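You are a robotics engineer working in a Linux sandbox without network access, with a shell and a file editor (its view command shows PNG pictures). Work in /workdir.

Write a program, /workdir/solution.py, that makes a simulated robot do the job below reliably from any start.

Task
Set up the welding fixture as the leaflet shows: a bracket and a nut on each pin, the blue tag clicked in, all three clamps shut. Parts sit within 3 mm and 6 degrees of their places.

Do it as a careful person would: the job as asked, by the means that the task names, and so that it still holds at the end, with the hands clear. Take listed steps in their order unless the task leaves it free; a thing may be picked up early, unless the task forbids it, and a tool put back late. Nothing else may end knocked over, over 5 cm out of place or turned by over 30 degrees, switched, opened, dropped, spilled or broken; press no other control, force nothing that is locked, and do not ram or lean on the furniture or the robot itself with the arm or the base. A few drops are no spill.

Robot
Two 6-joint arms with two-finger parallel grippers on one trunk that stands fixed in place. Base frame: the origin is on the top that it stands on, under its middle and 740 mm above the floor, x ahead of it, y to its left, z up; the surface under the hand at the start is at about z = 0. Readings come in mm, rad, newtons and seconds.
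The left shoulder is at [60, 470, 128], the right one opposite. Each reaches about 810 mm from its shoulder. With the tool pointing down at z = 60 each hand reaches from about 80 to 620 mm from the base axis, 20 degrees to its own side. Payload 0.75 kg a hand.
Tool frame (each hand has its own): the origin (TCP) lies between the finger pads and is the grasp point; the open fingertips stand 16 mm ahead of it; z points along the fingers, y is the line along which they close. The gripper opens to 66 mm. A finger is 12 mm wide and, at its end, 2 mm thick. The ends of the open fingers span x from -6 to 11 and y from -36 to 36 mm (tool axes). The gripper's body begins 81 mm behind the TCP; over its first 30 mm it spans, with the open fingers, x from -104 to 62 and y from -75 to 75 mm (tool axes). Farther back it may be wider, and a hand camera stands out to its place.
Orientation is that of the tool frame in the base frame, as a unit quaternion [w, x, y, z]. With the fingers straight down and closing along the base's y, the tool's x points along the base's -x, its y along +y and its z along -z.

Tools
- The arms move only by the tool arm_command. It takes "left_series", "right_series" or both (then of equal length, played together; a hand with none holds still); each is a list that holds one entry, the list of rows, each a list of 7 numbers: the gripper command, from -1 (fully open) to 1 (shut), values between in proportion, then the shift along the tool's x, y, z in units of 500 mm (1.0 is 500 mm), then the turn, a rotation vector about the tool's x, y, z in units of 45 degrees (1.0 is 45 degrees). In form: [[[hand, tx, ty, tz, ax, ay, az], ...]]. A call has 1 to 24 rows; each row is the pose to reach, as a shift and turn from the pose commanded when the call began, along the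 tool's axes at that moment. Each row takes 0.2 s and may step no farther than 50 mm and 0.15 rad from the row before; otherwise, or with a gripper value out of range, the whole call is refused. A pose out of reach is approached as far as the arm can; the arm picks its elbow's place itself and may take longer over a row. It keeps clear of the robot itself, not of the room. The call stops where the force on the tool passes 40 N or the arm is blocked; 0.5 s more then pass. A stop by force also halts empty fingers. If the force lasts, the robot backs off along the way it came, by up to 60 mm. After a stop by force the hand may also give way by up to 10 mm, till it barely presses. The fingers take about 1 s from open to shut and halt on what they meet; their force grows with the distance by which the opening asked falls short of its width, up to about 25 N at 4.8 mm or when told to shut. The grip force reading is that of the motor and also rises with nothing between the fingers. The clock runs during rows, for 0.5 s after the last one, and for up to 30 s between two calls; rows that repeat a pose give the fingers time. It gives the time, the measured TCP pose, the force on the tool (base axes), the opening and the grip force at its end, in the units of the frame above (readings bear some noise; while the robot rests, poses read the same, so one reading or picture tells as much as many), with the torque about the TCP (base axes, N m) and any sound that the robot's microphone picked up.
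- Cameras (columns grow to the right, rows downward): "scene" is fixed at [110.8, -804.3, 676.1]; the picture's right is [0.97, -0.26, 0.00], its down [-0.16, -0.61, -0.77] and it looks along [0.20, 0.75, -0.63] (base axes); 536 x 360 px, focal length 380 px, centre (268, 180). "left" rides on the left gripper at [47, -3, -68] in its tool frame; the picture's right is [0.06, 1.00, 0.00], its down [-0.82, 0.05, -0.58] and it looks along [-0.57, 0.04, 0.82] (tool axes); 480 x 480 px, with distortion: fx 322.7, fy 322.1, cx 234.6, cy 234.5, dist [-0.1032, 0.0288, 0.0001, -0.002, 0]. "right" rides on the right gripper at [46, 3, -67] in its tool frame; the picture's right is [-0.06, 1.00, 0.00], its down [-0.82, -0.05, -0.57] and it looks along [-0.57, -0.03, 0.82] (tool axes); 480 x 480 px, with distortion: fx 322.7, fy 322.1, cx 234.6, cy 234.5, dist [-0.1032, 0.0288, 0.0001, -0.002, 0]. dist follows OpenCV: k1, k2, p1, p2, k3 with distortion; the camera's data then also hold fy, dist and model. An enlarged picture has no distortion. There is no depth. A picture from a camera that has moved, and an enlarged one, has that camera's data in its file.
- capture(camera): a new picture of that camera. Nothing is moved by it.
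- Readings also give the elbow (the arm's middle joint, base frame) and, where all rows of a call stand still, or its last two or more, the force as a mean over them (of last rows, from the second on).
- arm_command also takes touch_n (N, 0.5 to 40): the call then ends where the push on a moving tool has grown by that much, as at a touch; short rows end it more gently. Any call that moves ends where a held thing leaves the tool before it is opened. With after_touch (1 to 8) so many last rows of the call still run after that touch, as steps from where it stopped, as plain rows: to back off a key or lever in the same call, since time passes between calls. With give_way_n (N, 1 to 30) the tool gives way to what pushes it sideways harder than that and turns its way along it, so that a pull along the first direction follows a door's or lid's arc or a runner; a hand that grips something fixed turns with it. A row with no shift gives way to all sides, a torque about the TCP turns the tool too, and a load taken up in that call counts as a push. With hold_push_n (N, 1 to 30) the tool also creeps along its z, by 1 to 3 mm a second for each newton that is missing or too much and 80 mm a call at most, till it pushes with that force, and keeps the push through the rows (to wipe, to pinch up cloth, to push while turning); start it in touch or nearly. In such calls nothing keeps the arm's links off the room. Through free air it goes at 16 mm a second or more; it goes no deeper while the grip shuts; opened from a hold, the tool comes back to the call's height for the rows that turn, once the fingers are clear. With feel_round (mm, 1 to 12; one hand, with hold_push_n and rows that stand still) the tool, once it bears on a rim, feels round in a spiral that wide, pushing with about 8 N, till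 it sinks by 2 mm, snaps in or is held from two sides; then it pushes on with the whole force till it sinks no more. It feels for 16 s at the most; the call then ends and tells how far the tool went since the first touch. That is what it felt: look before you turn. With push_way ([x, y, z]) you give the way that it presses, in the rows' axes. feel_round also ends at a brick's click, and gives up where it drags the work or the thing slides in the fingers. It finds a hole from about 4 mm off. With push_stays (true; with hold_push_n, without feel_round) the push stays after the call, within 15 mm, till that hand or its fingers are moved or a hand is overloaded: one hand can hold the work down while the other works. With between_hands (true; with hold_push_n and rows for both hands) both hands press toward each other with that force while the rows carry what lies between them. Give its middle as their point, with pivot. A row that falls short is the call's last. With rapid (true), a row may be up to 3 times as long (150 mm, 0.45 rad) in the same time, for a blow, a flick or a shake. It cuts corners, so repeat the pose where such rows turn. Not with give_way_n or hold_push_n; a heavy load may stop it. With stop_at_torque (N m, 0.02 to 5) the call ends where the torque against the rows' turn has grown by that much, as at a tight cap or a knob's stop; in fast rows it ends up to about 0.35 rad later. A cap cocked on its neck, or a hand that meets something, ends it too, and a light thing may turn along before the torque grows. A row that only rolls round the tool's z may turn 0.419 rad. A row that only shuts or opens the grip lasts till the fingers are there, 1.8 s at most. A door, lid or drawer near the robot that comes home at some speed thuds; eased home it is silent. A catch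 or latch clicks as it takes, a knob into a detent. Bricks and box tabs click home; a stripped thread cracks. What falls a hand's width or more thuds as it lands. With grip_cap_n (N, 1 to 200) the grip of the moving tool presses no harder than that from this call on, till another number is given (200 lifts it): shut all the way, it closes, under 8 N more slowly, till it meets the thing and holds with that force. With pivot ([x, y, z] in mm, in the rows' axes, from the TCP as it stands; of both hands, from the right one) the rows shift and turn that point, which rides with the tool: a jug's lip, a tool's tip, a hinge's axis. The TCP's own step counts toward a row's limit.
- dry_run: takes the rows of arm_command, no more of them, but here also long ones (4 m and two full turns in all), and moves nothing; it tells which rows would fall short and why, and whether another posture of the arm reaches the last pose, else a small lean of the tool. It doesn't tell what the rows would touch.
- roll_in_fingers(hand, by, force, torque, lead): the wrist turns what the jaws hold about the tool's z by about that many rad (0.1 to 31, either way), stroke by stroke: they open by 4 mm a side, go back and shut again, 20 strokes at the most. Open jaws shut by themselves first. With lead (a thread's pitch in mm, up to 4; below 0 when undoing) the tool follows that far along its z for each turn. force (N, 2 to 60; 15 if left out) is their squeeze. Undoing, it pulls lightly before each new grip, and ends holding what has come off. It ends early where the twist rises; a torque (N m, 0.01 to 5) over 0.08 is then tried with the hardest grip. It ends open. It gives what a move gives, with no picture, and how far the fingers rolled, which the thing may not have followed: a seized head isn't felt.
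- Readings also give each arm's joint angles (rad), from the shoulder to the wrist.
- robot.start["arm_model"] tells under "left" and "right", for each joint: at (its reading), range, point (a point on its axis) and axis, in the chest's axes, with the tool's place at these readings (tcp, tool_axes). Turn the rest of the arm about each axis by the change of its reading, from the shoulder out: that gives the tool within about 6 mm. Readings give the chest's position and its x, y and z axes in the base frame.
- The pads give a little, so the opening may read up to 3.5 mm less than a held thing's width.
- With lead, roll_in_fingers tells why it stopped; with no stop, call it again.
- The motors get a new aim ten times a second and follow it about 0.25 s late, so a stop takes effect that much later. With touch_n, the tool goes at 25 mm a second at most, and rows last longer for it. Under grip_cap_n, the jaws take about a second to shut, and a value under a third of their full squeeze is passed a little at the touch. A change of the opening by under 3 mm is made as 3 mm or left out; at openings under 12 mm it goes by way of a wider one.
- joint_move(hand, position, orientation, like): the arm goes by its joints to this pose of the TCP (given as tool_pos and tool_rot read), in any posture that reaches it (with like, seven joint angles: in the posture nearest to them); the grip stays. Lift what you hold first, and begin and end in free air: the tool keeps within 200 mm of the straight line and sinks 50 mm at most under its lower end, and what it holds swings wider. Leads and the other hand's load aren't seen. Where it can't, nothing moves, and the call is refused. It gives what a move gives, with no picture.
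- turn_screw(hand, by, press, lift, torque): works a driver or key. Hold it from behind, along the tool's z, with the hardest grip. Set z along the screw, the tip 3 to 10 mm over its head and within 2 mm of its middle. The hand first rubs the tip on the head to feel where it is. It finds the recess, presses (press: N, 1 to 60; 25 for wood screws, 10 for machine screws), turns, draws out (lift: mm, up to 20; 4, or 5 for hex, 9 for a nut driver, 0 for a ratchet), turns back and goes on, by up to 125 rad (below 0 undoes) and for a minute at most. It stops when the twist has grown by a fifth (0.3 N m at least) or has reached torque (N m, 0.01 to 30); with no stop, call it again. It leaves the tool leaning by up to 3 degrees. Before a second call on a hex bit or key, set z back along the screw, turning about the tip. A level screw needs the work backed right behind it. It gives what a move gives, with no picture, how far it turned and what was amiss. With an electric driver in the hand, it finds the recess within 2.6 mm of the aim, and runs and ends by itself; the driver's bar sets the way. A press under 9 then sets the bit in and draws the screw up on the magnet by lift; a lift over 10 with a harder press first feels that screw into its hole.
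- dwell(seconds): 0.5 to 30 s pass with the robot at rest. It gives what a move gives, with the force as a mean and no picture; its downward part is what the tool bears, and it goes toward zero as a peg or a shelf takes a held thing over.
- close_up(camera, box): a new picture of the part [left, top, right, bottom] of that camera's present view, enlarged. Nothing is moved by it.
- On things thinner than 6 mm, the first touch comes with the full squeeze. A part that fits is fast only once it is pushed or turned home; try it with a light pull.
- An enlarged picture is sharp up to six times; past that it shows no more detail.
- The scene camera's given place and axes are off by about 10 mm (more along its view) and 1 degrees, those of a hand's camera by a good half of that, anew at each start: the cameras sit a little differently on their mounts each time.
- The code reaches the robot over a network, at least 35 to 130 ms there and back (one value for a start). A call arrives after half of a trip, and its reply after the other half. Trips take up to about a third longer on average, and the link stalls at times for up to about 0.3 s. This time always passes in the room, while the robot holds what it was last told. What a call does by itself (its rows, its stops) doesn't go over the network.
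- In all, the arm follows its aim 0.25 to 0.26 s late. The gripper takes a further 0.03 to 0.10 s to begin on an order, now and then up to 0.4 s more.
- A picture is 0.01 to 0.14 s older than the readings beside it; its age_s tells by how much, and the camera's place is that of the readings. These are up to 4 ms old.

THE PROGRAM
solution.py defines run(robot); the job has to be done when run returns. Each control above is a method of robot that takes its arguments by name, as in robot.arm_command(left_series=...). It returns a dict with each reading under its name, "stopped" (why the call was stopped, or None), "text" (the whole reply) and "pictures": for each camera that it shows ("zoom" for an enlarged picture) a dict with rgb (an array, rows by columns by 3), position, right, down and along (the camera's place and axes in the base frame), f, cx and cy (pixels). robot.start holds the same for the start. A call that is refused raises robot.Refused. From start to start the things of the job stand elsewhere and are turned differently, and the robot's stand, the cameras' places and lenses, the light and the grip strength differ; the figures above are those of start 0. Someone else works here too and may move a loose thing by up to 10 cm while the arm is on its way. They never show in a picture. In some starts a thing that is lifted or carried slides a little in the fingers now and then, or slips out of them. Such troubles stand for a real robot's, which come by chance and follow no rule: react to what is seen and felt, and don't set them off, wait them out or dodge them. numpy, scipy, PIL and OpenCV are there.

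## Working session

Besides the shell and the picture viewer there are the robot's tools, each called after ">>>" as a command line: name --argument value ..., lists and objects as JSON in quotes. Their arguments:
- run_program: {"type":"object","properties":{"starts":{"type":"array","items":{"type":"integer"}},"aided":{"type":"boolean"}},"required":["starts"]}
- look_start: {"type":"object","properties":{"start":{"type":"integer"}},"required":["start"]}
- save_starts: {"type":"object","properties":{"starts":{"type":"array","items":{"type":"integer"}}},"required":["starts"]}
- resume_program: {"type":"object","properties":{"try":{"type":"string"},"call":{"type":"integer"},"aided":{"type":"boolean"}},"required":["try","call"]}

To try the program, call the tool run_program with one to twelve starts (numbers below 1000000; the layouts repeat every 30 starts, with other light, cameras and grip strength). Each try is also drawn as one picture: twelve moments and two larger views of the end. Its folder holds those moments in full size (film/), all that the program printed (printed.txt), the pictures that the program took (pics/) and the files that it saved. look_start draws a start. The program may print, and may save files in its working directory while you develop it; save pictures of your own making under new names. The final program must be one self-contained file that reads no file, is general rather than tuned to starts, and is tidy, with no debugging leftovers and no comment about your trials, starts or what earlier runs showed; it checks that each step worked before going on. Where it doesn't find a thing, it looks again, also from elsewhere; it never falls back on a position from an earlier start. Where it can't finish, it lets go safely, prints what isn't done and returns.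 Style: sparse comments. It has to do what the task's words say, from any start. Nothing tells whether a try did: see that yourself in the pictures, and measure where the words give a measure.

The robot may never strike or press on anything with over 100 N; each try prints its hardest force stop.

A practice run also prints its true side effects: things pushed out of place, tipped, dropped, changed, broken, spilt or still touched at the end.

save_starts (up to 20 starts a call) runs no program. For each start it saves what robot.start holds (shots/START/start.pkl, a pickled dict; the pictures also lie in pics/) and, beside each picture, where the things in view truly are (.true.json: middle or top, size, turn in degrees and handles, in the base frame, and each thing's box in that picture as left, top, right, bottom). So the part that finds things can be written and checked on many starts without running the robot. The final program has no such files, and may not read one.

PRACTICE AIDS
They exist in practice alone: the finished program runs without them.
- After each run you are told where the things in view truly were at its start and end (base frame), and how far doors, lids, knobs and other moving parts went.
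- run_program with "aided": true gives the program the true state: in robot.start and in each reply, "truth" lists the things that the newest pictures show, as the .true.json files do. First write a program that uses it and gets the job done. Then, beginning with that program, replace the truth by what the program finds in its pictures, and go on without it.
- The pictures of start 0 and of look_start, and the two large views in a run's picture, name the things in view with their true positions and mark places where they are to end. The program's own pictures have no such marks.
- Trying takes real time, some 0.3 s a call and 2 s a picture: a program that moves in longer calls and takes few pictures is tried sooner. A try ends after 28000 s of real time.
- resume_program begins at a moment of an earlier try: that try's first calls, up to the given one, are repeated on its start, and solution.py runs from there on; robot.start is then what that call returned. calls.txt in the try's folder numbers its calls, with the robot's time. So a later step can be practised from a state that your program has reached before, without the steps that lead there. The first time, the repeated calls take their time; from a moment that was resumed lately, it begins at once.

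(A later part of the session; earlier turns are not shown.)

>>> run_program --starts '[100,101,102,103,104,105,106,107,108,109,110,111]'

```text
start 100: the program ran to its end; ended at 1461 s after 757 calls; force stops 0; side effects: none; picture: runs/051_start100/film.png
truly, at the start (base frame, mm): copper electrode middle [87.0, -75.0, 15.0], turned -171.0 degrees; black locating pin middle [248.0, -243.0, 31.0], turned -103.0 degrees; white rest block middle [95.0, -250.0, 21.0], turned 11.0 degrees; bracket blank middle [167.0, 311.0, 17.0], turned -107.0 degrees; weld nut middle [256.0, -208.0, 24.0], turned -103.0 degrees; copper electrode middle [524.0, -201.0, 15.0], turned 155.0 degrees; black locating pin middle [307.0, -256.0, 31.0], turned -103.0 degrees; white rest block middle [359.0, -511.0, 21.0], turned 49.0 degrees; bracket blank middle [289.0, 296.0, 17.0], turned -98.0 degrees; weld nut middle [315.0, -221.0, 24.0], turned -103.0 degrees; copper electrode middle [372.0, -377.0, 15.0], turned -92.0 degrees; black locating pin middle [366.0, -269.0, 31.0], turned -103.0 degrees; white rest block middle [555.0, -304.0, 21.0], turned 108.0 degrees; bracket blank middle [491.0, 348.0, 17.0], turned 135.0 degrees; weld nut middle [373.0, -234.0, 24.0], turned -103.0 degrees; blue data tag middle [497.0, 45.0, 13.0], turned 21.0 degrees
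truly, at the end (base frame, mm): copper electrode middle [296.0, 100.0, 23.0], turned -141.0 degrees; black locating pin middle [296.0, 100.0, 35.0], turned -92.0 degrees; white rest block middle [370.0, 100.0, 29.0], turned -90.0 degrees; bracket blank middle [167.0, 311.0, 17.0], turned -107.0 degrees; weld nut middle [256.0, -209.0, 24.0], turned -103.0 degrees; copper electrode middle [295.0, 1.0, 23.0], turned -175.0 degrees; black locating pin middle [295.0, 1.0, 35.0], turned -90.0 degrees; white rest block middle [370.0, -100.0, 29.0], turned -90.0 degrees; bracket blank middle [289.0, 296.0, 17.0], turned -98.0 degrees; weld nut middle [314.0, -222.0, 24.0], turned -103.0 degrees; copper electrode middle [296.0, -100.0, 23.0], turned -47.0 degrees; black locating pin middle [296.0, -99.0, 35.0], turned -75.0 degrees; white rest block middle [462.0, -391.0, 12.0], turned -177.0 degrees; bracket blank middle [491.0, 348.0, 17.0], turned 135.0 degrees; weld nut middle [373.0, -235.0, 24.0], turned -103.0 degrees; blue data tag middle [233.0, -50.0, 21.0], turned 124.0 degrees
truly, parts that move: middle red clamp turns from 0 (shut) to 90 (open) degrees: 90 at the start, 90 to 90 on the way, 90 at the end; left red clamp turns from 0 (shut) to 90 (open) degrees: 90 at the start, 90 to 90 on the way, 90 at the end; right red clamp turns from 0 (shut) to 90 (open) degrees: 90 at the start, 90 to 90 on the way, 90 at the end
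368 trouble: stopped in row 11 (right hand): the held thing left the tool; the commanded pose is now the measured one
424 trouble: not found: block
444 trouble: the block is not where it was
506 trouble: not found: block
560 trouble: not found: block
617 trouble: not found: block
675 trouble: not found: block
698 trouble: the block is not where it was
755 trouble: not found: block
755 Giving up: not found: block
757 Not done: 1 x block into its place, 3 x bracket into its place, 3 x nut into its place, 3 x clamp shut

start 101: the program ran to its end; ended at 1203 s after 678 calls; force stops 0; side effects: none; picture: runs/051_start101/film.png
truly, at the start (base frame, mm): copper electrode middle [425.0, -364.0, 15.0], turned -54.0 degrees; black locating pin middle [245.0, -148.0, 31.0], turned -90.0 degrees; white rest block middle [353.0, -353.0, 21.0], turned -50.0 degrees; bracket blank middle [62.0, 256.0, 17.0], turned -152.0 degrees; weld nut middle [245.0, -112.0, 24.0], turned -90.0 degrees; copper electrode middle [243.0, -303.0, 15.0], turned 108.0 degrees; black locating pin middle [305.0, -148.0, 31.0], turned -90.0 degrees; white rest block middle [288.0, -221.0, 21.0], turned 102.0 degrees; bracket blank middle [319.0, 372.0, 17.0], turned -84.0 degrees; weld nut middle [305.0, -112.0, 24.0], turned -90.0 degrees; copper electrode middle [496.0, -124.0, 15.0], turned 17.0 degrees; black locating pin middle [365.0, -148.0, 31.0], turned -90.0 degrees; white rest block middle [469.0, -268.0, 21.0], turned -8.0 degrees; bracket blank middle [483.0, 513.0, 17.0], turned -90.0 degrees; weld nut middle [365.0, -112.0, 24.0], turned -90.0 degrees; blue data tag middle [186.0, -173.0, 13.0], turned 109.0 degrees
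truly, at the end (base frame, mm): black locating pin middle [295.0, 1.0, 35.0], turned -75.0 degrees; white rest block middle [370.0, 1.0, 29.0], turned -90.0 degrees; bracket blank middle [310.0, 1.0, 55.0], turned 179.0 degrees; weld nut middle [295.0, 1.0, 45.0], turned -90.0 degrees; black locating pin middle [296.0, 100.0, 35.0], turned -73.0 degrees; white rest block middle [370.0, 200.0, 29.0], turned 90.0 degrees; bracket blank middle [311.0, 100.0, 55.0], turned -180.0 degrees; weld nut middle [296.0, 99.0, 45.0], turned -149.0 degrees; black locating pin middle [296.0, 200.0, 35.0], turned 61.0 degrees; white rest block middle [370.0, 101.0, 29.0], turned -91.0 degrees; bracket blank middle [311.0, 200.0, 55.0], turned 180.0 degrees; weld nut middle [297.0, 200.0, 45.0], turned -30.0 degrees; blue data tag middle [233.0, 50.0, 21.0], turned 109.0 degrees; middle red clamp middle [414.0, 100.0, 93.0], turned to -0.0 degrees (shut 0.0, open 90.0); left red clamp middle [414.0, 200.0, 93.0], turned to -0.0 degrees (shut 0.0, open 90.0); right red clamp middle [414.0, 0.0, 93.0], turned to -0.0 degrees (shut 0.0, open 90.0)
truly, parts that move: left red clamp turns from 0 (shut) to 90 (open) degrees: 90 at the start, -0 to 90 on the way, -0 at the end; middle red clamp turns from 0 (shut) to 90 (open) degrees: 90 at the start, -0 to 90 on the way, -0 at the end; right red clamp turns from 0 (shut) to 90 (open) degrees: 90 at the start, -0 to 90 on the way, -0 at the end
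678 The fixture is set up.

start 102: the program ran to its end; ended at 1257 s after 850 calls; force stops 0; side effects: none; picture: runs/051_start102/film.png
truly, at the start (base frame, mm): copper electrode middle [93.0, -170.0, 15.0], turned -56.0 degrees; black locating pin middle [283.0, -245.0, 31.0], turned -88.0 degrees; white rest block middle [461.0, -148.0, 21.0], turned -17.0 degrees; bracket blank middle [60.0, 276.0, 17.0], turned 157.0 degrees; weld nut middle [282.0, -209.0, 24.0], turned -88.0 degrees; copper electrode middle [133.0, -69.0, 15.0], turned -134.0 degrees; black locating pin middle [343.0, -243.0, 31.0], turned -88.0 degrees; white rest block middle [141.0, -294.0, 21.0], turned 23.0 degrees; bracket blank middle [208.0, 363.0, 17.0], turned -94.0 degrees; weld nut middle [342.0, -207.0, 24.0], turned -88.0 degrees; copper electrode middle [257.0, -308.0, 15.0], turned 33.0 degrees; black locating pin middle [403.0, -242.0, 31.0], turned -88.0 degrees; white rest block middle [613.0, -322.0, 21.0], turned 11.0 degrees; bracket blank middle [360.0, 406.0, 17.0], turned 71.0 degrees; weld nut middle [402.0, -206.0, 24.0], turned -88.0 degrees; blue data tag middle [157.0, 16.0, 13.0], turned -68.0 degrees
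truly, at the end (base frame, mm): black locating pin middle [296.0, -50.0, 35.0], turned -79.0 degrees; white rest block middle [370.0, 150.0, 29.0], turned 90.0 degrees; bracket blank middle [311.0, -51.0, 55.0], turned -180.0 degrees; weld nut middle [297.0, -50.0, 45.0], turned -90.0 degrees; black locating pin middle [295.0, 50.0, 35.0], turned -72.0 degrees; white rest block middle [370.0, 50.0, 29.0], turned -90.0 degrees; bracket blank middle [310.0, 50.0, 55.0], turned -179.0 degrees; weld nut middle [295.0, 51.0, 45.0], turned 151.0 degrees; black locating pin middle [296.0, 150.0, 35.0], turned -75.0 degrees; white rest block middle [370.0, -50.0, 29.0], turned 90.0 degrees; bracket blank middle [311.0, 150.0, 55.0], turned -180.0 degrees; weld nut middle [296.0, 149.0, 45.0], turned -90.0 degrees; blue data tag middle [233.0, 0.0, 21.0], turned -67.0 degrees; middle red clamp middle [414.0, 50.0, 93.0], turned to 0.0 degrees (shut 0.0, open 90.0); left red clamp middle [414.0, 150.0, 93.0], turned to -0.0 degrees (shut 0.0, open 90.0); right red clamp middle [414.0, -50.0, 93.0], turned to -0.0 degrees (shut 0.0, open 90.0)
truly, parts that move: left red clamp turns from 0 (shut) to 90 (open) degrees: 90 at the start, -0 to 90 on the way, -0 at the end; middle red clamp turns from 0 (shut) to 90 (open) degrees: 90 at the start, -0 to 90 on the way, 0 at the end; right red clamp turns from 0 (shut) to 90 (open) degrees: 90 at the start, -0 to 90 on the way, -0 at the end
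850 The fixture is set up.

start 103: the program ran to its end; ended at 1174 s after 663 calls; force stops 0; side effects: none; picture: runs/051_start103/film.png
truly, at the start (base frame, mm): copper electrode middle [190.0, -55.0, 15.0], turned -102.0 degrees; black locating pin middle [251.0, -143.0, 31.0], turned -88.0 degrees; white rest block middle [458.0, -180.0, 21.0], turned -9.0 degrees; bracket blank middle [90.0, 230.0, 17.0], turned 41.0 degrees; weld nut middle [250.0, -107.0, 24.0], turned -88.0 degrees; copper electrode middle [345.0, -297.0, 15.0], turned -41.0 degrees; black locating pin middle [311.0, -140.0, 31.0], turned -88.0 degrees; white rest block middle [432.0, -301.0, 21.0], turned 12.0 degrees; bracket blank middle [265.0, 405.0, 17.0], turned -66.0 degrees; weld nut middle [310.0, -104.0, 24.0], turned -88.0 degrees; copper electrode middle [253.0, -351.0, 15.0], turned 173.0 degrees; black locating pin middle [371.0, -138.0, 31.0], turned -88.0 degrees; white rest block middle [147.0, -173.0, 21.0], turned 137.0 degrees; bracket blank middle [475.0, 423.0, 17.0], turned 111.0 degrees; weld nut middle [370.0, -102.0, 24.0], turned -88.0 degrees; blue data tag middle [292.0, -216.0, 13.0], turned -38.0 degrees
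truly, at the end (base frame, mm): black locating pin middle [295.0, 1.0, 35.0], turned -91.0 degrees; white rest block middle [370.0, 101.0, 29.0], turned -90.0 degrees; bracket blank middle [309.0, 0.0, 55.0], turned 179.0 degrees; weld nut middle [295.0, 1.0, 45.0], turned -90.0 degrees; black locating pin middle [296.0, 100.0, 35.0], turned -77.0 degrees; white rest block middle [370.0, 0.0, 29.0], turned -90.0 degrees; bracket blank middle [311.0, 101.0, 55.0], turned 179.0 degrees; weld nut middle [296.0, 100.0, 45.0], turned -150.0 degrees; black locating pin middle [295.0, 199.0, 35.0], turned 45.0 degrees; white rest block middle [370.0, 200.0, 29.0], turned 90.0 degrees; bracket blank middle [309.0, 200.0, 55.0], turned 179.0 degrees; weld nut middle [296.0, 199.0, 45.0], turned -31.0 degrees; blue data tag middle [233.0, 50.0, 21.0], turned -8.0 degrees; middle red clamp middle [414.0, 100.0, 93.0], turned to -0.0 degrees (shut 0.0, open 90.0); left red clamp middle [414.0, 200.0, 93.0], turned to 0.2 degrees (shut 0.0, open 90.0); right red clamp middle [414.0, 0.0, 93.0], turned to -0.0 degrees (shut 0.0, open 90.0)
truly, parts that move: middle red clamp turns from 0 (shut) to 90 (open) degrees: -0 at the start, -0 to -0 on the way, -0 at the end; left red clamp turns from 0 (shut) to 90 (open) degrees: 0.2 at the start, 0.2 to 0.2 on the way, 0.2 at the end; right red clamp turns from 0 (shut) to 90 (open) degrees: -0 at the start, -0 to -0 on the way, -0 at the end
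663 The fixture is set up.

start 104: the program ran to its end; ended at 1152 s after 714 calls; force stops 0; side effects: none; picture: runs/051_start104/film.png
truly, at the start (base frame, mm): copper electrode middle [205.0, -283.0, 15.0], turned 72.0 degrees; black locating pin middle [307.0, -245.0, 31.0], turned -105.0 degrees; white rest block middle [507.0, -360.0, 21.0], turned 91.0 degrees; bracket blank middle [181.0, 266.0, 17.0], turned -48.0 degrees; weld nut middle [316.0, -210.0, 24.0], turned -105.0 degrees; copper electrode middle [505.0, -189.0, 15.0], turned -15.0 degrees; black locating pin middle [365.0, -261.0, 31.0], turned -105.0 degrees; white rest block middle [381.0, -360.0, 21.0], turned -61.0 degrees; bracket blank middle [360.0, 301.0, 17.0], turned -77.0 degrees; weld nut middle [374.0, -226.0, 24.0], turned -105.0 degrees; black locating pin middle [423.0, -277.0, 31.0], turned -105.0 degrees; white rest block middle [108.0, -98.0, 21.0], turned 76.0 degrees; bracket blank middle [486.0, 199.0, 17.0], turned 88.0 degrees; weld nut middle [432.0, -242.0, 24.0], turned -105.0 degrees; blue data tag middle [624.0, -212.0, 13.0], turned -51.0 degrees; pin and nut holder middle [369.0, -243.0, 13.0], turned -105.0 degrees
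truly, at the end (base frame, mm): black locating pin middle [294.0, 100.0, 35.0], turned -77.0 degrees; white rest block middle [370.0, 0.0, 29.0], turned -90.0 degrees; bracket blank middle [310.0, 0.0, 55.0], turned 179.0 degrees; weld nut middle [294.0, 100.0, 45.0], turned -149.0 degrees; black locating pin middle [295.0, 1.0, 35.0], turned -75.0 degrees; white rest block middle [369.0, -100.0, 29.0], turned -90.0 degrees; bracket blank middle [308.0, 99.0, 55.0], turned -178.0 degrees; weld nut middle [296.0, 0.0, 45.0], turned -90.0 degrees; black locating pin middle [296.0, -99.0, 35.0], turned -75.0 degrees; white rest block middle [371.0, 101.0, 29.0], turned 90.0 degrees; bracket blank middle [310.0, -99.0, 55.0], turned 179.0 degrees; weld nut middle [296.0, -99.0, 45.0], turned -90.0 degrees; blue data tag middle [233.0, -50.0, 21.0], turned -6.0 degrees; middle red clamp middle [414.0, 0.0, 93.0], turned to 0.0 degrees (shut 0.0, open 90.0); left red clamp middle [414.0, 100.0, 93.0], turned to -0.0 degrees (shut 0.0, open 90.0); right red clamp middle [414.0, -100.0, 93.0], turned to 0.0 degrees (shut 0.0, open 90.0)
truly, parts that move: right red clamp turns from 0 (shut) to 90 (open) degrees: 90 at the start, -0 to 90 on the way, 0 at the end; middle red clamp turns from 0 (shut) to 90 (open) degrees: 90 at the start, -0 to 90 on the way, 0 at the end; left red clamp turns from 0 (shut) to 90 (open) degrees: 90 at the start, -0 to 90 on the way, -0 at the end
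714 The fixture is set up.

start 105: the program ran to its end; ended at 1223 s after 914 calls; force stops 1, the hardest at 40 N; side effects: none; picture: runs/051_start105/film.png
truly, at the start (base frame, mm): copper electrode middle [137.0, -191.0, 15.0], turned 147.0 degrees; white rest block middle [223.0, -422.0, 21.0], turned -1.0 degrees; bracket blank middle [90.0, 280.0, 17.0], turned -139.0 degrees; copper electrode middle [435.0, -251.0, 15.0], turned 12.0 degrees; black locating pin middle [302.0, -240.0, 31.0], turned -83.0 degrees; white rest block middle [585.0, -334.0, 21.0], turned -2.0 degrees; bracket blank middle [327.0, 290.0, 17.0], turned -88.0 degrees; weld nut middle [298.0, -204.0, 24.0], turned -83.0 degrees; copper electrode middle [165.0, -359.0, 15.0], turned 32.0 degrees; black locating pin middle [362.0, -232.0, 31.0], turned -83.0 degrees; white rest block middle [376.0, -360.0, 21.0], turned -69.0 degrees; bracket blank middle [480.0, 365.0, 17.0], turned -173.0 degrees; weld nut middle [358.0, -197.0, 24.0], turned -83.0 degrees; blue data tag middle [493.0, -66.0, 13.0], turned -129.0 degrees; pin and nut holder middle [300.0, -222.0, 13.0], turned -83.0 degrees; right red clamp middle [454.0, -100.0, 79.0], turned to 90.0 degrees (shut 0.0, open 90.0)
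truly, at the end (base frame, mm): black locating pin middle [296.0, -99.0, 35.0], turned -74.0 degrees; white rest block middle [370.0, -100.0, 29.0], turned -90.0 degrees; bracket blank middle [311.0, -99.0, 55.0], turned 179.0 degrees; weld nut middle [297.0, -99.0, 45.0], turned -90.0 degrees; black locating pin middle [294.0, 0.0, 35.0], turned -57.0 degrees; white rest block middle [370.0, 101.0, 29.0], turned 90.0 degrees; bracket blank middle [308.0, 0.0, 55.0], turned 179.0 degrees; weld nut middle [294.0, 1.0, 45.0], turned -90.0 degrees; black locating pin middle [295.0, 101.0, 35.0], turned -46.0 degrees; white rest block middle [369.0, 0.0, 29.0], turned -90.0 degrees; bracket blank middle [309.0, 100.0, 55.0], turned 180.0 degrees; weld nut middle [295.0, 100.0, 45.0], turned -30.0 degrees; blue data tag middle [233.0, -50.0, 21.0], turned -121.0 degrees; middle red clamp middle [414.0, 0.0, 93.0], turned to -0.0 degrees (shut 0.0, open 90.0); left red clamp middle [414.0, 100.0, 93.0], turned to -0.0 degrees (shut 0.0, open 90.0); right red clamp middle [414.0, -100.0, 93.0], turned to -0.0 degrees (shut 0.0, open 90.0)
truly, parts that move: right red clamp turns from 0 (shut) to 90 (open) degrees: 90 at the start, -0 to 90 on the way, -0 at the end; left red clamp turns from 0 (shut) to 90 (open) degrees: 90 at the start, -0 to 90 on the way, -0 at the end; middle red clamp turns from 0 (shut) to 90 (open) degrees: 90 at the start, 0 to 90 on the way, -0 at the end
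914 The fixture is set up.

start 106: the program ran to its end; ended at 1335 s after 874 calls; force stops 0; side effects: none; picture: runs/051_start106/film.png
truly, at the start (base frame, mm): copper electrode middle [385.0, -113.0, 15.0], turned 2.0 degrees; black locating pin middle [186.0, -160.0, 31.0], turned -91.0 degrees; white rest block middle [130.0, -214.0, 21.0], turned 4.0 degrees; bracket blank middle [222.0, 469.0, 17.0], turned 74.0 degrees; weld nut middle [187.0, -124.0, 24.0], turned -91.0 degrees; copper electrode middle [550.0, -226.0, 15.0], turned -108.0 degrees; black locating pin middle [246.0, -161.0, 31.0], turned -91.0 degrees; white rest block middle [398.0, -190.0, 21.0], turned 16.0 degrees; bracket blank middle [337.0, 420.0, 17.0], turned -89.0 degrees; weld nut middle [247.0, -125.0, 24.0], turned -91.0 degrees; copper electrode middle [134.0, 11.0, 15.0], turned 180.0 degrees; black locating pin middle [306.0, -162.0, 31.0], turned -91.0 degrees; white rest block middle [264.0, -371.0, 21.0], turned -161.0 degrees; bracket blank middle [483.0, 495.0, 17.0], turned 122.0 degrees; weld nut middle [307.0, -126.0, 24.0], turned -91.0 degrees; blue data tag middle [418.0, -362.0, 13.0], turned 84.0 degrees
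truly, at the end (base frame, mm): black locating pin middle [296.0, 200.0, 35.0], turned -30.0 degrees; white rest block middle [370.0, 100.0, 29.0], turned -90.0 degrees; bracket blank middle [311.0, 100.0, 55.0], turned 179.0 degrees; weld nut middle [297.0, 199.0, 45.0], turned -150.0 degrees; black locating pin middle [296.0, 101.0, 35.0], turned -75.0 degrees; white rest block middle [370.0, 200.0, 29.0], turned 90.0 degrees; bracket blank middle [310.0, 0.0, 55.0], turned 179.0 degrees; weld nut middle [296.0, 100.0, 45.0], turned -150.0 degrees; black locating pin middle [295.0, 1.0, 35.0], turned -90.0 degrees; white rest block middle [370.0, 0.0, 29.0], turned 90.0 degrees; bracket blank middle [310.0, 200.0, 55.0], turned 180.0 degrees; weld nut middle [295.0, 1.0, 45.0], turned -90.0 degrees; blue data tag middle [233.0, 50.0, 21.0], turned 144.0 degrees; middle red clamp middle [414.0, 100.0, 93.0], turned to -0.0 degrees (shut 0.0, open 90.0); left red clamp middle [414.0, 200.0, 93.0], turned to -0.0 degrees (shut 0.0, open 90.0); right red clamp middle [414.0, 0.0, 93.0], turned to -0.0 degrees (shut 0.0, open 90.0)
truly, parts that move: left red clamp turns from 0 (shut) to 90 (open) degrees: 90 at the start, -0 to 90 on the way, -0 at the end; middle red clamp turns from 0 (shut) to 90 (open) degrees: 90 at the start, -0 to 90 on the way, -0 at the end; right red clamp turns from 0 (shut) to 90 (open) degrees: 90 at the start, 0 to 90 on the way, -0 at the end
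173 trouble: the electrode is not where it was
658 trouble: stopped in row 8 (left hand): the held thing left the tool; the commanded pose is now the measured one
874 The fixture is set up.

start 107: the program ran to its end; ended at 1183 s after 813 calls; force stops 0; side effects: none; picture: runs/051_start107/film.png
truly, at the start (base frame, mm): copper electrode middle [360.0, -465.0, 15.0], turned 110.0 degrees; black locating pin middle [149.0, -214.0, 31.0], turned -86.0 degrees; white rest block middle [488.0, -266.0, 21.0], turned 75.0 degrees; bracket blank middle [251.0, 346.0, 17.0], turned -90.0 degrees; weld nut middle [146.0, -178.0, 24.0], turned -86.0 degrees; copper electrode middle [445.0, -363.0, 15.0], turned 122.0 degrees; black locating pin middle [208.0, -210.0, 31.0], turned -86.0 degrees; white rest block middle [390.0, -238.0, 21.0], turned 59.0 degrees; bracket blank middle [77.0, 193.0, 17.0], turned -79.0 degrees; weld nut middle [206.0, -174.0, 24.0], turned -86.0 degrees; copper electrode middle [223.0, -424.0, 15.0], turned 58.0 degrees; black locating pin middle [268.0, -206.0, 31.0], turned -86.0 degrees; white rest block middle [270.0, -302.0, 21.0], turned 15.0 degrees; bracket blank middle [359.0, 390.0, 17.0], turned 110.0 degrees; weld nut middle [266.0, -170.0, 24.0], turned -86.0 degrees; blue data tag middle [279.0, -388.0, 13.0], turned 27.0 degrees
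truly, at the end (base frame, mm): black locating pin middle [295.0, -49.0, 35.0], turned -105.0 degrees; white rest block middle [370.0, 50.0, 29.0], turned -90.0 degrees; bracket blank middle [310.0, 52.0, 55.0], turned -180.0 degrees; weld nut middle [296.0, -49.0, 45.0], turned -90.0 degrees; black locating pin middle [295.0, 51.0, 35.0], turned -91.0 degrees; white rest block middle [370.0, 150.0, 29.0], turned 90.0 degrees; bracket blank middle [310.0, -49.0, 55.0], turned 180.0 degrees; weld nut middle [296.0, 51.0, 45.0], turned -30.0 degrees; black locating pin middle [294.0, 151.0, 35.0], turned -28.0 degrees; white rest block middle [370.0, -50.0, 29.0], turned -91.0 degrees; bracket blank middle [309.0, 152.0, 55.0], turned 180.0 degrees; weld nut middle [295.0, 151.0, 45.0], turned -90.0 degrees; blue data tag middle [233.0, 0.0, 21.0], turned 88.0 degrees; middle red clamp middle [414.0, 50.0, 93.0], turned to -0.0 degrees (shut 0.0, open 90.0); left red clamp middle [414.0, 150.0, 93.0], turned to -0.0 degrees (shut 0.0, open 90.0); right red clamp middle [414.0, -50.0, 93.0], turned to -0.0 degrees (shut 0.0, open 90.0)
truly, parts that move: left red clamp turns from 0 (shut) to 90 (open) degrees: 90 at the start, -0 to 90 on the way, -0 at the end; middle red clamp turns from 0 (shut) to 90 (open) degrees: 90 at the start, -0 to 90 on the way, -0 at the end; right red clamp turns from 0 (shut) to 90 (open) degrees: 90 at the start, -0 to 90 on the way, -0 at the end
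246 trouble: the electrode is not where it was
813 The fixture is set up.

start 108: the program ran to its end; ended at 1180 s after 672 calls; force stops 0; side effects: none; picture: runs/051_start108/film.png
truly, at the start (base frame, mm): copper electrode middle [170.0, -169.0, 15.0], turned 2.0 degrees; black locating pin middle [268.0, -207.0, 31.0], turned -94.0 degrees; white rest block middle [50.0, -212.0, 21.0], turned -19.0 degrees; bracket blank middle [65.0, 153.0, 17.0], turned -115.0 degrees; weld nut middle [270.0, -171.0, 24.0], turned -94.0 degrees; copper electrode middle [456.0, -213.0, 15.0], turned 150.0 degrees; black locating pin middle [328.0, -212.0, 31.0], turned -94.0 degrees; white rest block middle [374.0, -427.0, 21.0], turned -85.0 degrees; bracket blank middle [342.0, 359.0, 17.0], turned -97.0 degrees; weld nut middle [330.0, -176.0, 24.0], turned -94.0 degrees; copper electrode middle [478.0, -15.0, 15.0], turned -7.0 degrees; black locating pin middle [387.0, -216.0, 31.0], turned -94.0 degrees; white rest block middle [406.0, -356.0, 21.0], turned 180.0 degrees; bracket blank middle [464.0, 340.0, 17.0], turned 92.0 degrees; weld nut middle [390.0, -180.0, 24.0], turned -94.0 degrees; blue data tag middle [474.0, -145.0, 13.0], turned 61.0 degrees
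truly, at the end (base frame, mm): black locating pin middle [296.0, 150.0, 35.0], turned 166.0 degrees; white rest block middle [370.0, 150.0, 29.0], turned -90.0 degrees; bracket blank middle [310.0, -49.0, 55.0], turned 179.0 degrees; weld nut middle [296.0, 149.0, 45.0], turned -90.0 degrees; black locating pin middle [296.0, 51.0, 35.0], turned -75.0 degrees; white rest block middle [370.0, -50.0, 29.0], turned 90.0 degrees; bracket blank middle [310.0, 50.0, 55.0], turned 180.0 degrees; weld nut middle [296.0, 51.0, 45.0], turned -30.0 degrees; black locating pin middle [295.0, -49.0, 35.0], turned -74.0 degrees; white rest block middle [370.0, 51.0, 29.0], turned 90.0 degrees; bracket blank middle [310.0, 149.0, 55.0], turned 180.0 degrees; weld nut middle [295.0, -48.0, 45.0], turned -90.0 degrees; blue data tag middle [233.0, 0.0, 21.0], turned 108.0 degrees; middle red clamp middle [414.0, 50.0, 93.0], turned to -0.0 degrees (shut 0.0, open 90.0); right red clamp middle [414.0, -50.0, 93.0], turned to 0.0 degrees (shut 0.0, open 90.0); left red clamp middle [414.0, 150.0, 93.0], turned to 0.1 degrees (shut 0.0, open 90.0)
truly, parts that move: middle red clamp turns from 0 (shut) to 90 (open) degrees: -0 at the start, -0 to -0 on the way, -0 at the end; right red clamp turns from 0 (shut) to 90 (open) degrees: 0 at the start, 0 to 0 on the way, 0 at the end; left red clamp turns from 0 (shut) to 90 (open) degrees: 0.1 at the start, 0.1 to 0.1 on the way, 0.1 at the end
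316 trouble: the block is not where it was
672 The fixture is set up.

start 109: the program ran to its end; ended at 1206 s after 790 calls; force stops 0; side effects: none; picture: runs/051_start109/film.png
truly, at the start (base frame, mm): copper electrode middle [229.0, -319.0, 15.0], turned 162.0 degrees; black locating pin middle [250.0, -250.0, 31.0], turned -76.0 degrees; white rest block middle [-26.0, -111.0, 21.0], turned 175.0 degrees; bracket blank middle [140.0, 280.0, 17.0], turned 33.0 degrees; weld nut middle [241.0, -216.0, 24.0], turned -76.0 degrees; copper electrode middle [434.0, -111.0, 15.0], turned -125.0 degrees; black locating pin middle [308.0, -236.0, 31.0], turned -76.0 degrees; white rest block middle [407.0, -330.0, 21.0], turned -27.0 degrees; bracket blank middle [299.0, 312.0, 17.0], turned -87.0 degrees; weld nut middle [300.0, -201.0, 24.0], turned -76.0 degrees; copper electrode middle [529.0, -192.0, 15.0], turned -176.0 degrees; black locating pin middle [367.0, -221.0, 31.0], turned -76.0 degrees; white rest block middle [118.0, -327.0, 21.0], turned 124.0 degrees; bracket blank middle [388.0, 382.0, 17.0], turned -91.0 degrees; weld nut middle [358.0, -186.0, 24.0], turned -76.0 degrees; blue data tag middle [100.0, -93.0, 13.0], turned -166.0 degrees
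truly, at the end (base frame, mm): black locating pin middle [245.0, -49.0, 35.0], turned -61.0 degrees; white rest block middle [320.0, 150.0, 29.0], turned -90.0 degrees; bracket blank middle [260.0, 49.0, 55.0], turned 180.0 degrees; weld nut middle [245.0, -48.0, 45.0], turned -90.0 degrees; black locating pin middle [245.0, 50.0, 35.0], turned 90.0 degrees; white rest block middle [320.0, -49.0, 29.0], turned -90.0 degrees; bracket blank middle [259.0, 149.0, 55.0], turned 179.0 degrees; weld nut middle [245.0, 51.0, 45.0], turned 30.0 degrees; black locating pin middle [245.0, 150.0, 35.0], turned -15.0 degrees; white rest block middle [320.0, 50.0, 29.0], turned -90.0 degrees; bracket blank middle [259.0, -49.0, 55.0], turned 179.0 degrees; weld nut middle [244.0, 151.0, 45.0], turned -150.0 degrees; blue data tag middle [183.0, 0.0, 21.0], turned 178.0 degrees; middle red clamp middle [364.0, 50.0, 93.0], turned to -0.0 degrees (shut 0.0, open 90.0); left red clamp middle [364.0, 150.0, 93.0], turned to 0.0 degrees (shut 0.0, open 90.0); right red clamp middle [364.0, -50.0, 93.0], turned to 0.0 degrees (shut 0.0, open 90.0)
truly, parts that move: middle red clamp turns from 0 (shut) to 90 (open) degrees: 90 at the start, -0 to 90 on the way, -0 at the end; right red clamp turns from 0 (shut) to 90 (open) degrees: 90 at the start, -0 to 90 on the way, 0 at the end; left red clamp turns from 0 (shut) to 90 (open) degrees: 0 at the start, 0 to 0 on the way, 0 at the end
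532 trouble: the bracket is not where it was
541 trouble: the bracket is not where it was
790 The fixture is set up.

start 110: the program ran to its end; ended at 1286 s after 724 calls; force stops 1, the hardest at 40 N; side effects: none; picture: runs/051_start110/film.png
truly, at the start (base frame, mm): copper electrode middle [85.0, -286.0, 15.0], turned -123.0 degrees; white rest block middle [284.0, -360.0, 21.0], turned 151.0 degrees; bracket blank middle [110.0, 184.0, 17.0], turned 81.0 degrees; copper electrode middle [74.0, -105.0, 15.0], turned 61.0 degrees; black locating pin middle [311.0, -248.0, 31.0], turned -88.0 degrees; white rest block middle [514.0, -276.0, 21.0], turned 7.0 degrees; bracket blank middle [329.0, 344.0, 17.0], turned 93.0 degrees; weld nut middle [310.0, -212.0, 24.0], turned -88.0 degrees; copper electrode middle [475.0, -493.0, 15.0], turned -151.0 degrees; black locating pin middle [371.0, -246.0, 31.0], turned -88.0 degrees; white rest block middle [524.0, -389.0, 21.0], turned -164.0 degrees; bracket blank middle [586.0, 353.0, 17.0], turned 105.0 degrees; weld nut middle [370.0, -210.0, 24.0], turned -88.0 degrees; blue data tag middle [466.0, -203.0, 13.0], turned -36.0 degrees; pin and nut holder middle [311.0, -230.0, 13.0], turned -88.0 degrees; right red clamp middle [454.0, -100.0, 79.0], turned to 90.0 degrees (shut 0.0, open 90.0)
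truly, at the end (base frame, mm): black locating pin middle [296.0, -99.0, 35.0], turned -75.0 degrees; white rest block middle [370.0, 1.0, 29.0], turned 90.0 degrees; bracket blank middle [311.0, -100.0, 55.0], turned 179.0 degrees; weld nut middle [296.0, -99.0, 45.0], turned -90.0 degrees; black locating pin middle [295.0, 0.0, 35.0], turned -75.0 degrees; white rest block middle [370.0, 101.0, 29.0], turned 90.0 degrees; bracket blank middle [310.0, 0.0, 55.0], turned 180.0 degrees; weld nut middle [295.0, 0.0, 45.0], turned -90.0 degrees; black locating pin middle [295.0, 101.0, 35.0], turned -49.0 degrees; white rest block middle [370.0, -100.0, 29.0], turned -91.0 degrees; bracket blank middle [310.0, 101.0, 55.0], turned -180.0 degrees; weld nut middle [296.0, 101.0, 45.0], turned -30.0 degrees; blue data tag middle [233.0, -50.0, 21.0], turned 16.0 degrees; middle red clamp middle [414.0, 0.0, 93.0], turned to 0.1 degrees (shut 0.0, open 90.0); left red clamp middle [414.0, 100.0, 93.0], turned to -0.0 degrees (shut 0.0, open 90.0); right red clamp middle [414.0, -100.0, 93.0], turned to 0.0 degrees (shut 0.0, open 90.0)
truly, parts that move: right red clamp turns from 0 (shut) to 90 (open) degrees: 90 at the start, -0 to 90 on the way, 0 at the end; middle red clamp turns from 0 (shut) to 90 (open) degrees: 90 at the start, 0 to 90 on the way, 0.1 at the end; left red clamp turns from 0 (shut) to 90 (open) degrees: 90 at the start, -0 to 90 on the way, -0 at the end
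265 trouble: stopped in row 8 (left hand): the held thing left the tool; the commanded pose is now the measured one
724 The fixture is set up.

start 111: the program ran to its end; ended at 1212 s after 772 calls; force stops 0; side effects: none; picture: runs/051_start111/film.png
truly, at the start (base frame, mm): copper electrode middle [407.0, -254.0, 15.0], turned -99.0 degrees; black locating pin middle [212.0, -319.0, 31.0], turned -79.0 degrees; white rest block middle [340.0, -488.0, 21.0], turned 141.0 degrees; bracket blank middle [51.0, 316.0, 17.0], turned 44.0 degrees; weld nut middle [205.0, -284.0, 24.0], turned -79.0 degrees; copper electrode middle [325.0, -393.0, 15.0], turned 46.0 degrees; black locating pin middle [270.0, -307.0, 31.0], turned -79.0 degrees; white rest block middle [59.0, -230.0, 21.0], turned -80.0 degrees; bracket blank middle [228.0, 239.0, 17.0], turned -102.0 degrees; weld nut middle [263.0, -272.0, 24.0], turned -79.0 degrees; copper electrode middle [194.0, -393.0, 15.0], turned 82.0 degrees; black locating pin middle [329.0, -295.0, 31.0], turned -79.0 degrees; white rest block middle [424.0, -350.0, 21.0], turned 44.0 degrees; bracket blank middle [453.0, 249.0, 17.0], turned 118.0 degrees; weld nut middle [322.0, -260.0, 24.0], turned -79.0 degrees; blue data tag middle [415.0, -169.0, 13.0], turned 68.0 degrees
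truly, at the end (base frame, mm): black locating pin middle [245.0, -149.0, 35.0], turned -58.0 degrees; white rest block middle [321.0, -150.0, 29.0], turned -90.0 degrees; bracket blank middle [261.0, 50.0, 55.0], turned 179.0 degrees; weld nut middle [246.0, -148.0, 45.0], turned -90.0 degrees; black locating pin middle [246.0, -50.0, 35.0], turned -61.0 degrees; white rest block middle [320.0, 50.0, 29.0], turned 90.0 degrees; bracket blank middle [260.0, -149.0, 55.0], turned -180.0 degrees; weld nut middle [246.0, -50.0, 45.0], turned -30.0 degrees; black locating pin middle [245.0, 51.0, 35.0], turned 180.0 degrees; white rest block middle [320.0, -50.0, 29.0], turned -90.0 degrees; bracket blank middle [261.0, -50.0, 55.0], turned 180.0 degrees; weld nut middle [247.0, 51.0, 45.0], turned -150.0 degrees; blue data tag middle [183.0, -100.0, 21.0], turned 180.0 degrees; middle red clamp middle [364.0, -50.0, 93.0], turned to -0.0 degrees (shut 0.0, open 90.0); left red clamp middle [364.0, 50.0, 93.0], turned to -0.0 degrees (shut 0.0, open 90.0); right red clamp middle [364.0, -150.0, 93.0], turned to -0.0 degrees (shut 0.0, open 90.0)
truly, parts that move: middle red clamp turns from 0 (shut) to 90 (open) degrees: -0 at the start, -0 to -0 on the way, -0 at the end; left red clamp turns from 0 (shut) to 90 (open) degrees: -0 at the start, -0 to -0 on the way, -0 at the end; right red clamp turns from 0 (shut) to 90 (open) degrees: -0 at the start, -0 to -0 on the way, -0 at the end
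558 trouble: the bracket is not seen in the fingers
565 trouble: the bracket has slid too far in the fingers
569 trouble: there is no place to set the bracket down
572 trouble: there is no place to set the bracket down
772 The fixture is set up.
```

```bash
cd /workdir/dev; awk '$1>=545 && $1<=615' ../runs/051_start111/trace.txt | grep -v -E "ckpt" | cut -c1-110; echo; awk '$1>=366 && $1<=446' ../runs/051_start100/trace.txt | grep -v -E "search" | cut -c1-110; cat ../runs/04[678]_*/trace.txt ../runs/051*/trace.txt | awk '$3=="take" && $4=="block"{print int($(NF-2)*10)/10}' | sort | uniq -c | tr '\n' ' '
```

```text
545 move bracket left True 0.26 9
549 #101 take bracket l [-0.1 -1.0 -0.1 -0.0 -0.0 -1.8] 184 0.86 1.00 x1.5
552 #102 take bracket l [-0.3 -0.1 -0.0 0.0 -0.0 -0.2] 191 0.86 1.00 x1.4
553   land [-0.9 0.2 -0.1] [-0.9 0.1 4.5]
554   grip bracket [0.5 0.8 0.0 0.1 0.1 -0.1] 56.4
558 #103 load bracket l [1.9 1.6 -1.1 -0.2 0.7 2.2] 193 0.49 1.00 x1.2
558 trouble: the bracket is not seen in the fingers
562 #104 load bracket l [-2.9 0.5 -4.1 -0.0 2.5 0.6] 194 0.53 1.00 x1.0
565 #105 load bracket l [-4.2 -1.5 -6.7 0.9 19.4 -3.8] 194 0.77 1.00 x1.0
565 #106 under pin l [-0.0 0.0 0.0 0.0 0.0 0.0] 0 0.00 1.00 x1.0
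565 trouble: the bracket has slid too far in the fingers
569 #107 load bracket l [-0.2 -0.1 -0.0 -0.1 0.2 -0.2] 194 0.73 1.00 x1.0
569 trouble: there is no place to set the bracket down
572 #108 load bracket l [-0.0 0.1 -0.0 -0.0 0.0 -0.0] 194 0.75 1.00 x1.0
572 trouble: there is no place to set the bracket down
582 #109 search l []
582 move bracket left True 0.03 0
587 #110 take bracket l [-0.1 -1.2 -0.1 0.0 0.0 -0.6] 238 0.83 0.98 x1.3
590 #111 take bracket l [0.5 0.0 -0.1 -0.0 0.0 0.2] 239 0.88 0.97 x1.2
591   land [0.4 -0.1 -0.5] [1.4 -0.1 3.6]
592   grip bracket [0.1 -0.5 -0.5 0.1 -0.1 -0.1] 56.4
597 #112 load bracket l [-0.2 0.3 0.1 -0.0 -0.1 0.8] 228 0.80 0.98 x1.0
597 #113 under pin l [-0.0 0.0 0.0 0.0 0.0 0.0] 0 0.00 1.00 x1.0
598   land [1.5 -0.3 -0.5] [0.5 -0.7 1.3]
600 #114 load bracket l [-0.0 -0.1 -0.2 -0.1 -0.1 0.1] 228 0.73 0.98 x1.0
600 #115 under pin l [-0.0 0.0 0.0 0.0 0.0 0.0] 0 0.00 1.00 x1.0
600   over [1.6 -0.3 29.2]
601   press 5 [0.0 0.0] [-0.0 -0.1 -4.5] [0.8 -0.9 1.1]
602   press 12 [0.0 0.1] [-0.4 0.1 -11.2] [0.7 -1.0 1.4]
603   down [-0.1 -0.6 -0.9] [1.0 -2.5 11.0]
608 #116 take bracket l [-0.3 0.4 0.1 0.0 0.0 -1.3] 216 0.81 0.99 x1.4
608   proud 0.6975231188207698
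608 move nut right True 0.52 0
613 #117 take holder r [-0.6 0.5 0.6 -0.0 -0.0 0.2] 48 1.00 1.00 x1.0

368 trouble: stopped in row 11 (right hand): the held thing left the tool; the commanded pose is now the measu
370 ckpt step
424 trouble: not found: block
425 ckpt step
441 ckpt step
441 move block right True 0.97 24
444 #95 take block r [-6.0 0.3 -0.3 0.0 -0.0 -0.4] 200 0.32 0.91 x1.6
444 trouble: the block is not where it was
      5 0       1 0.1       2 0.2       2 0.3       1 0.4      22 0.7     123 0.8     333 0.9       1 1 
```

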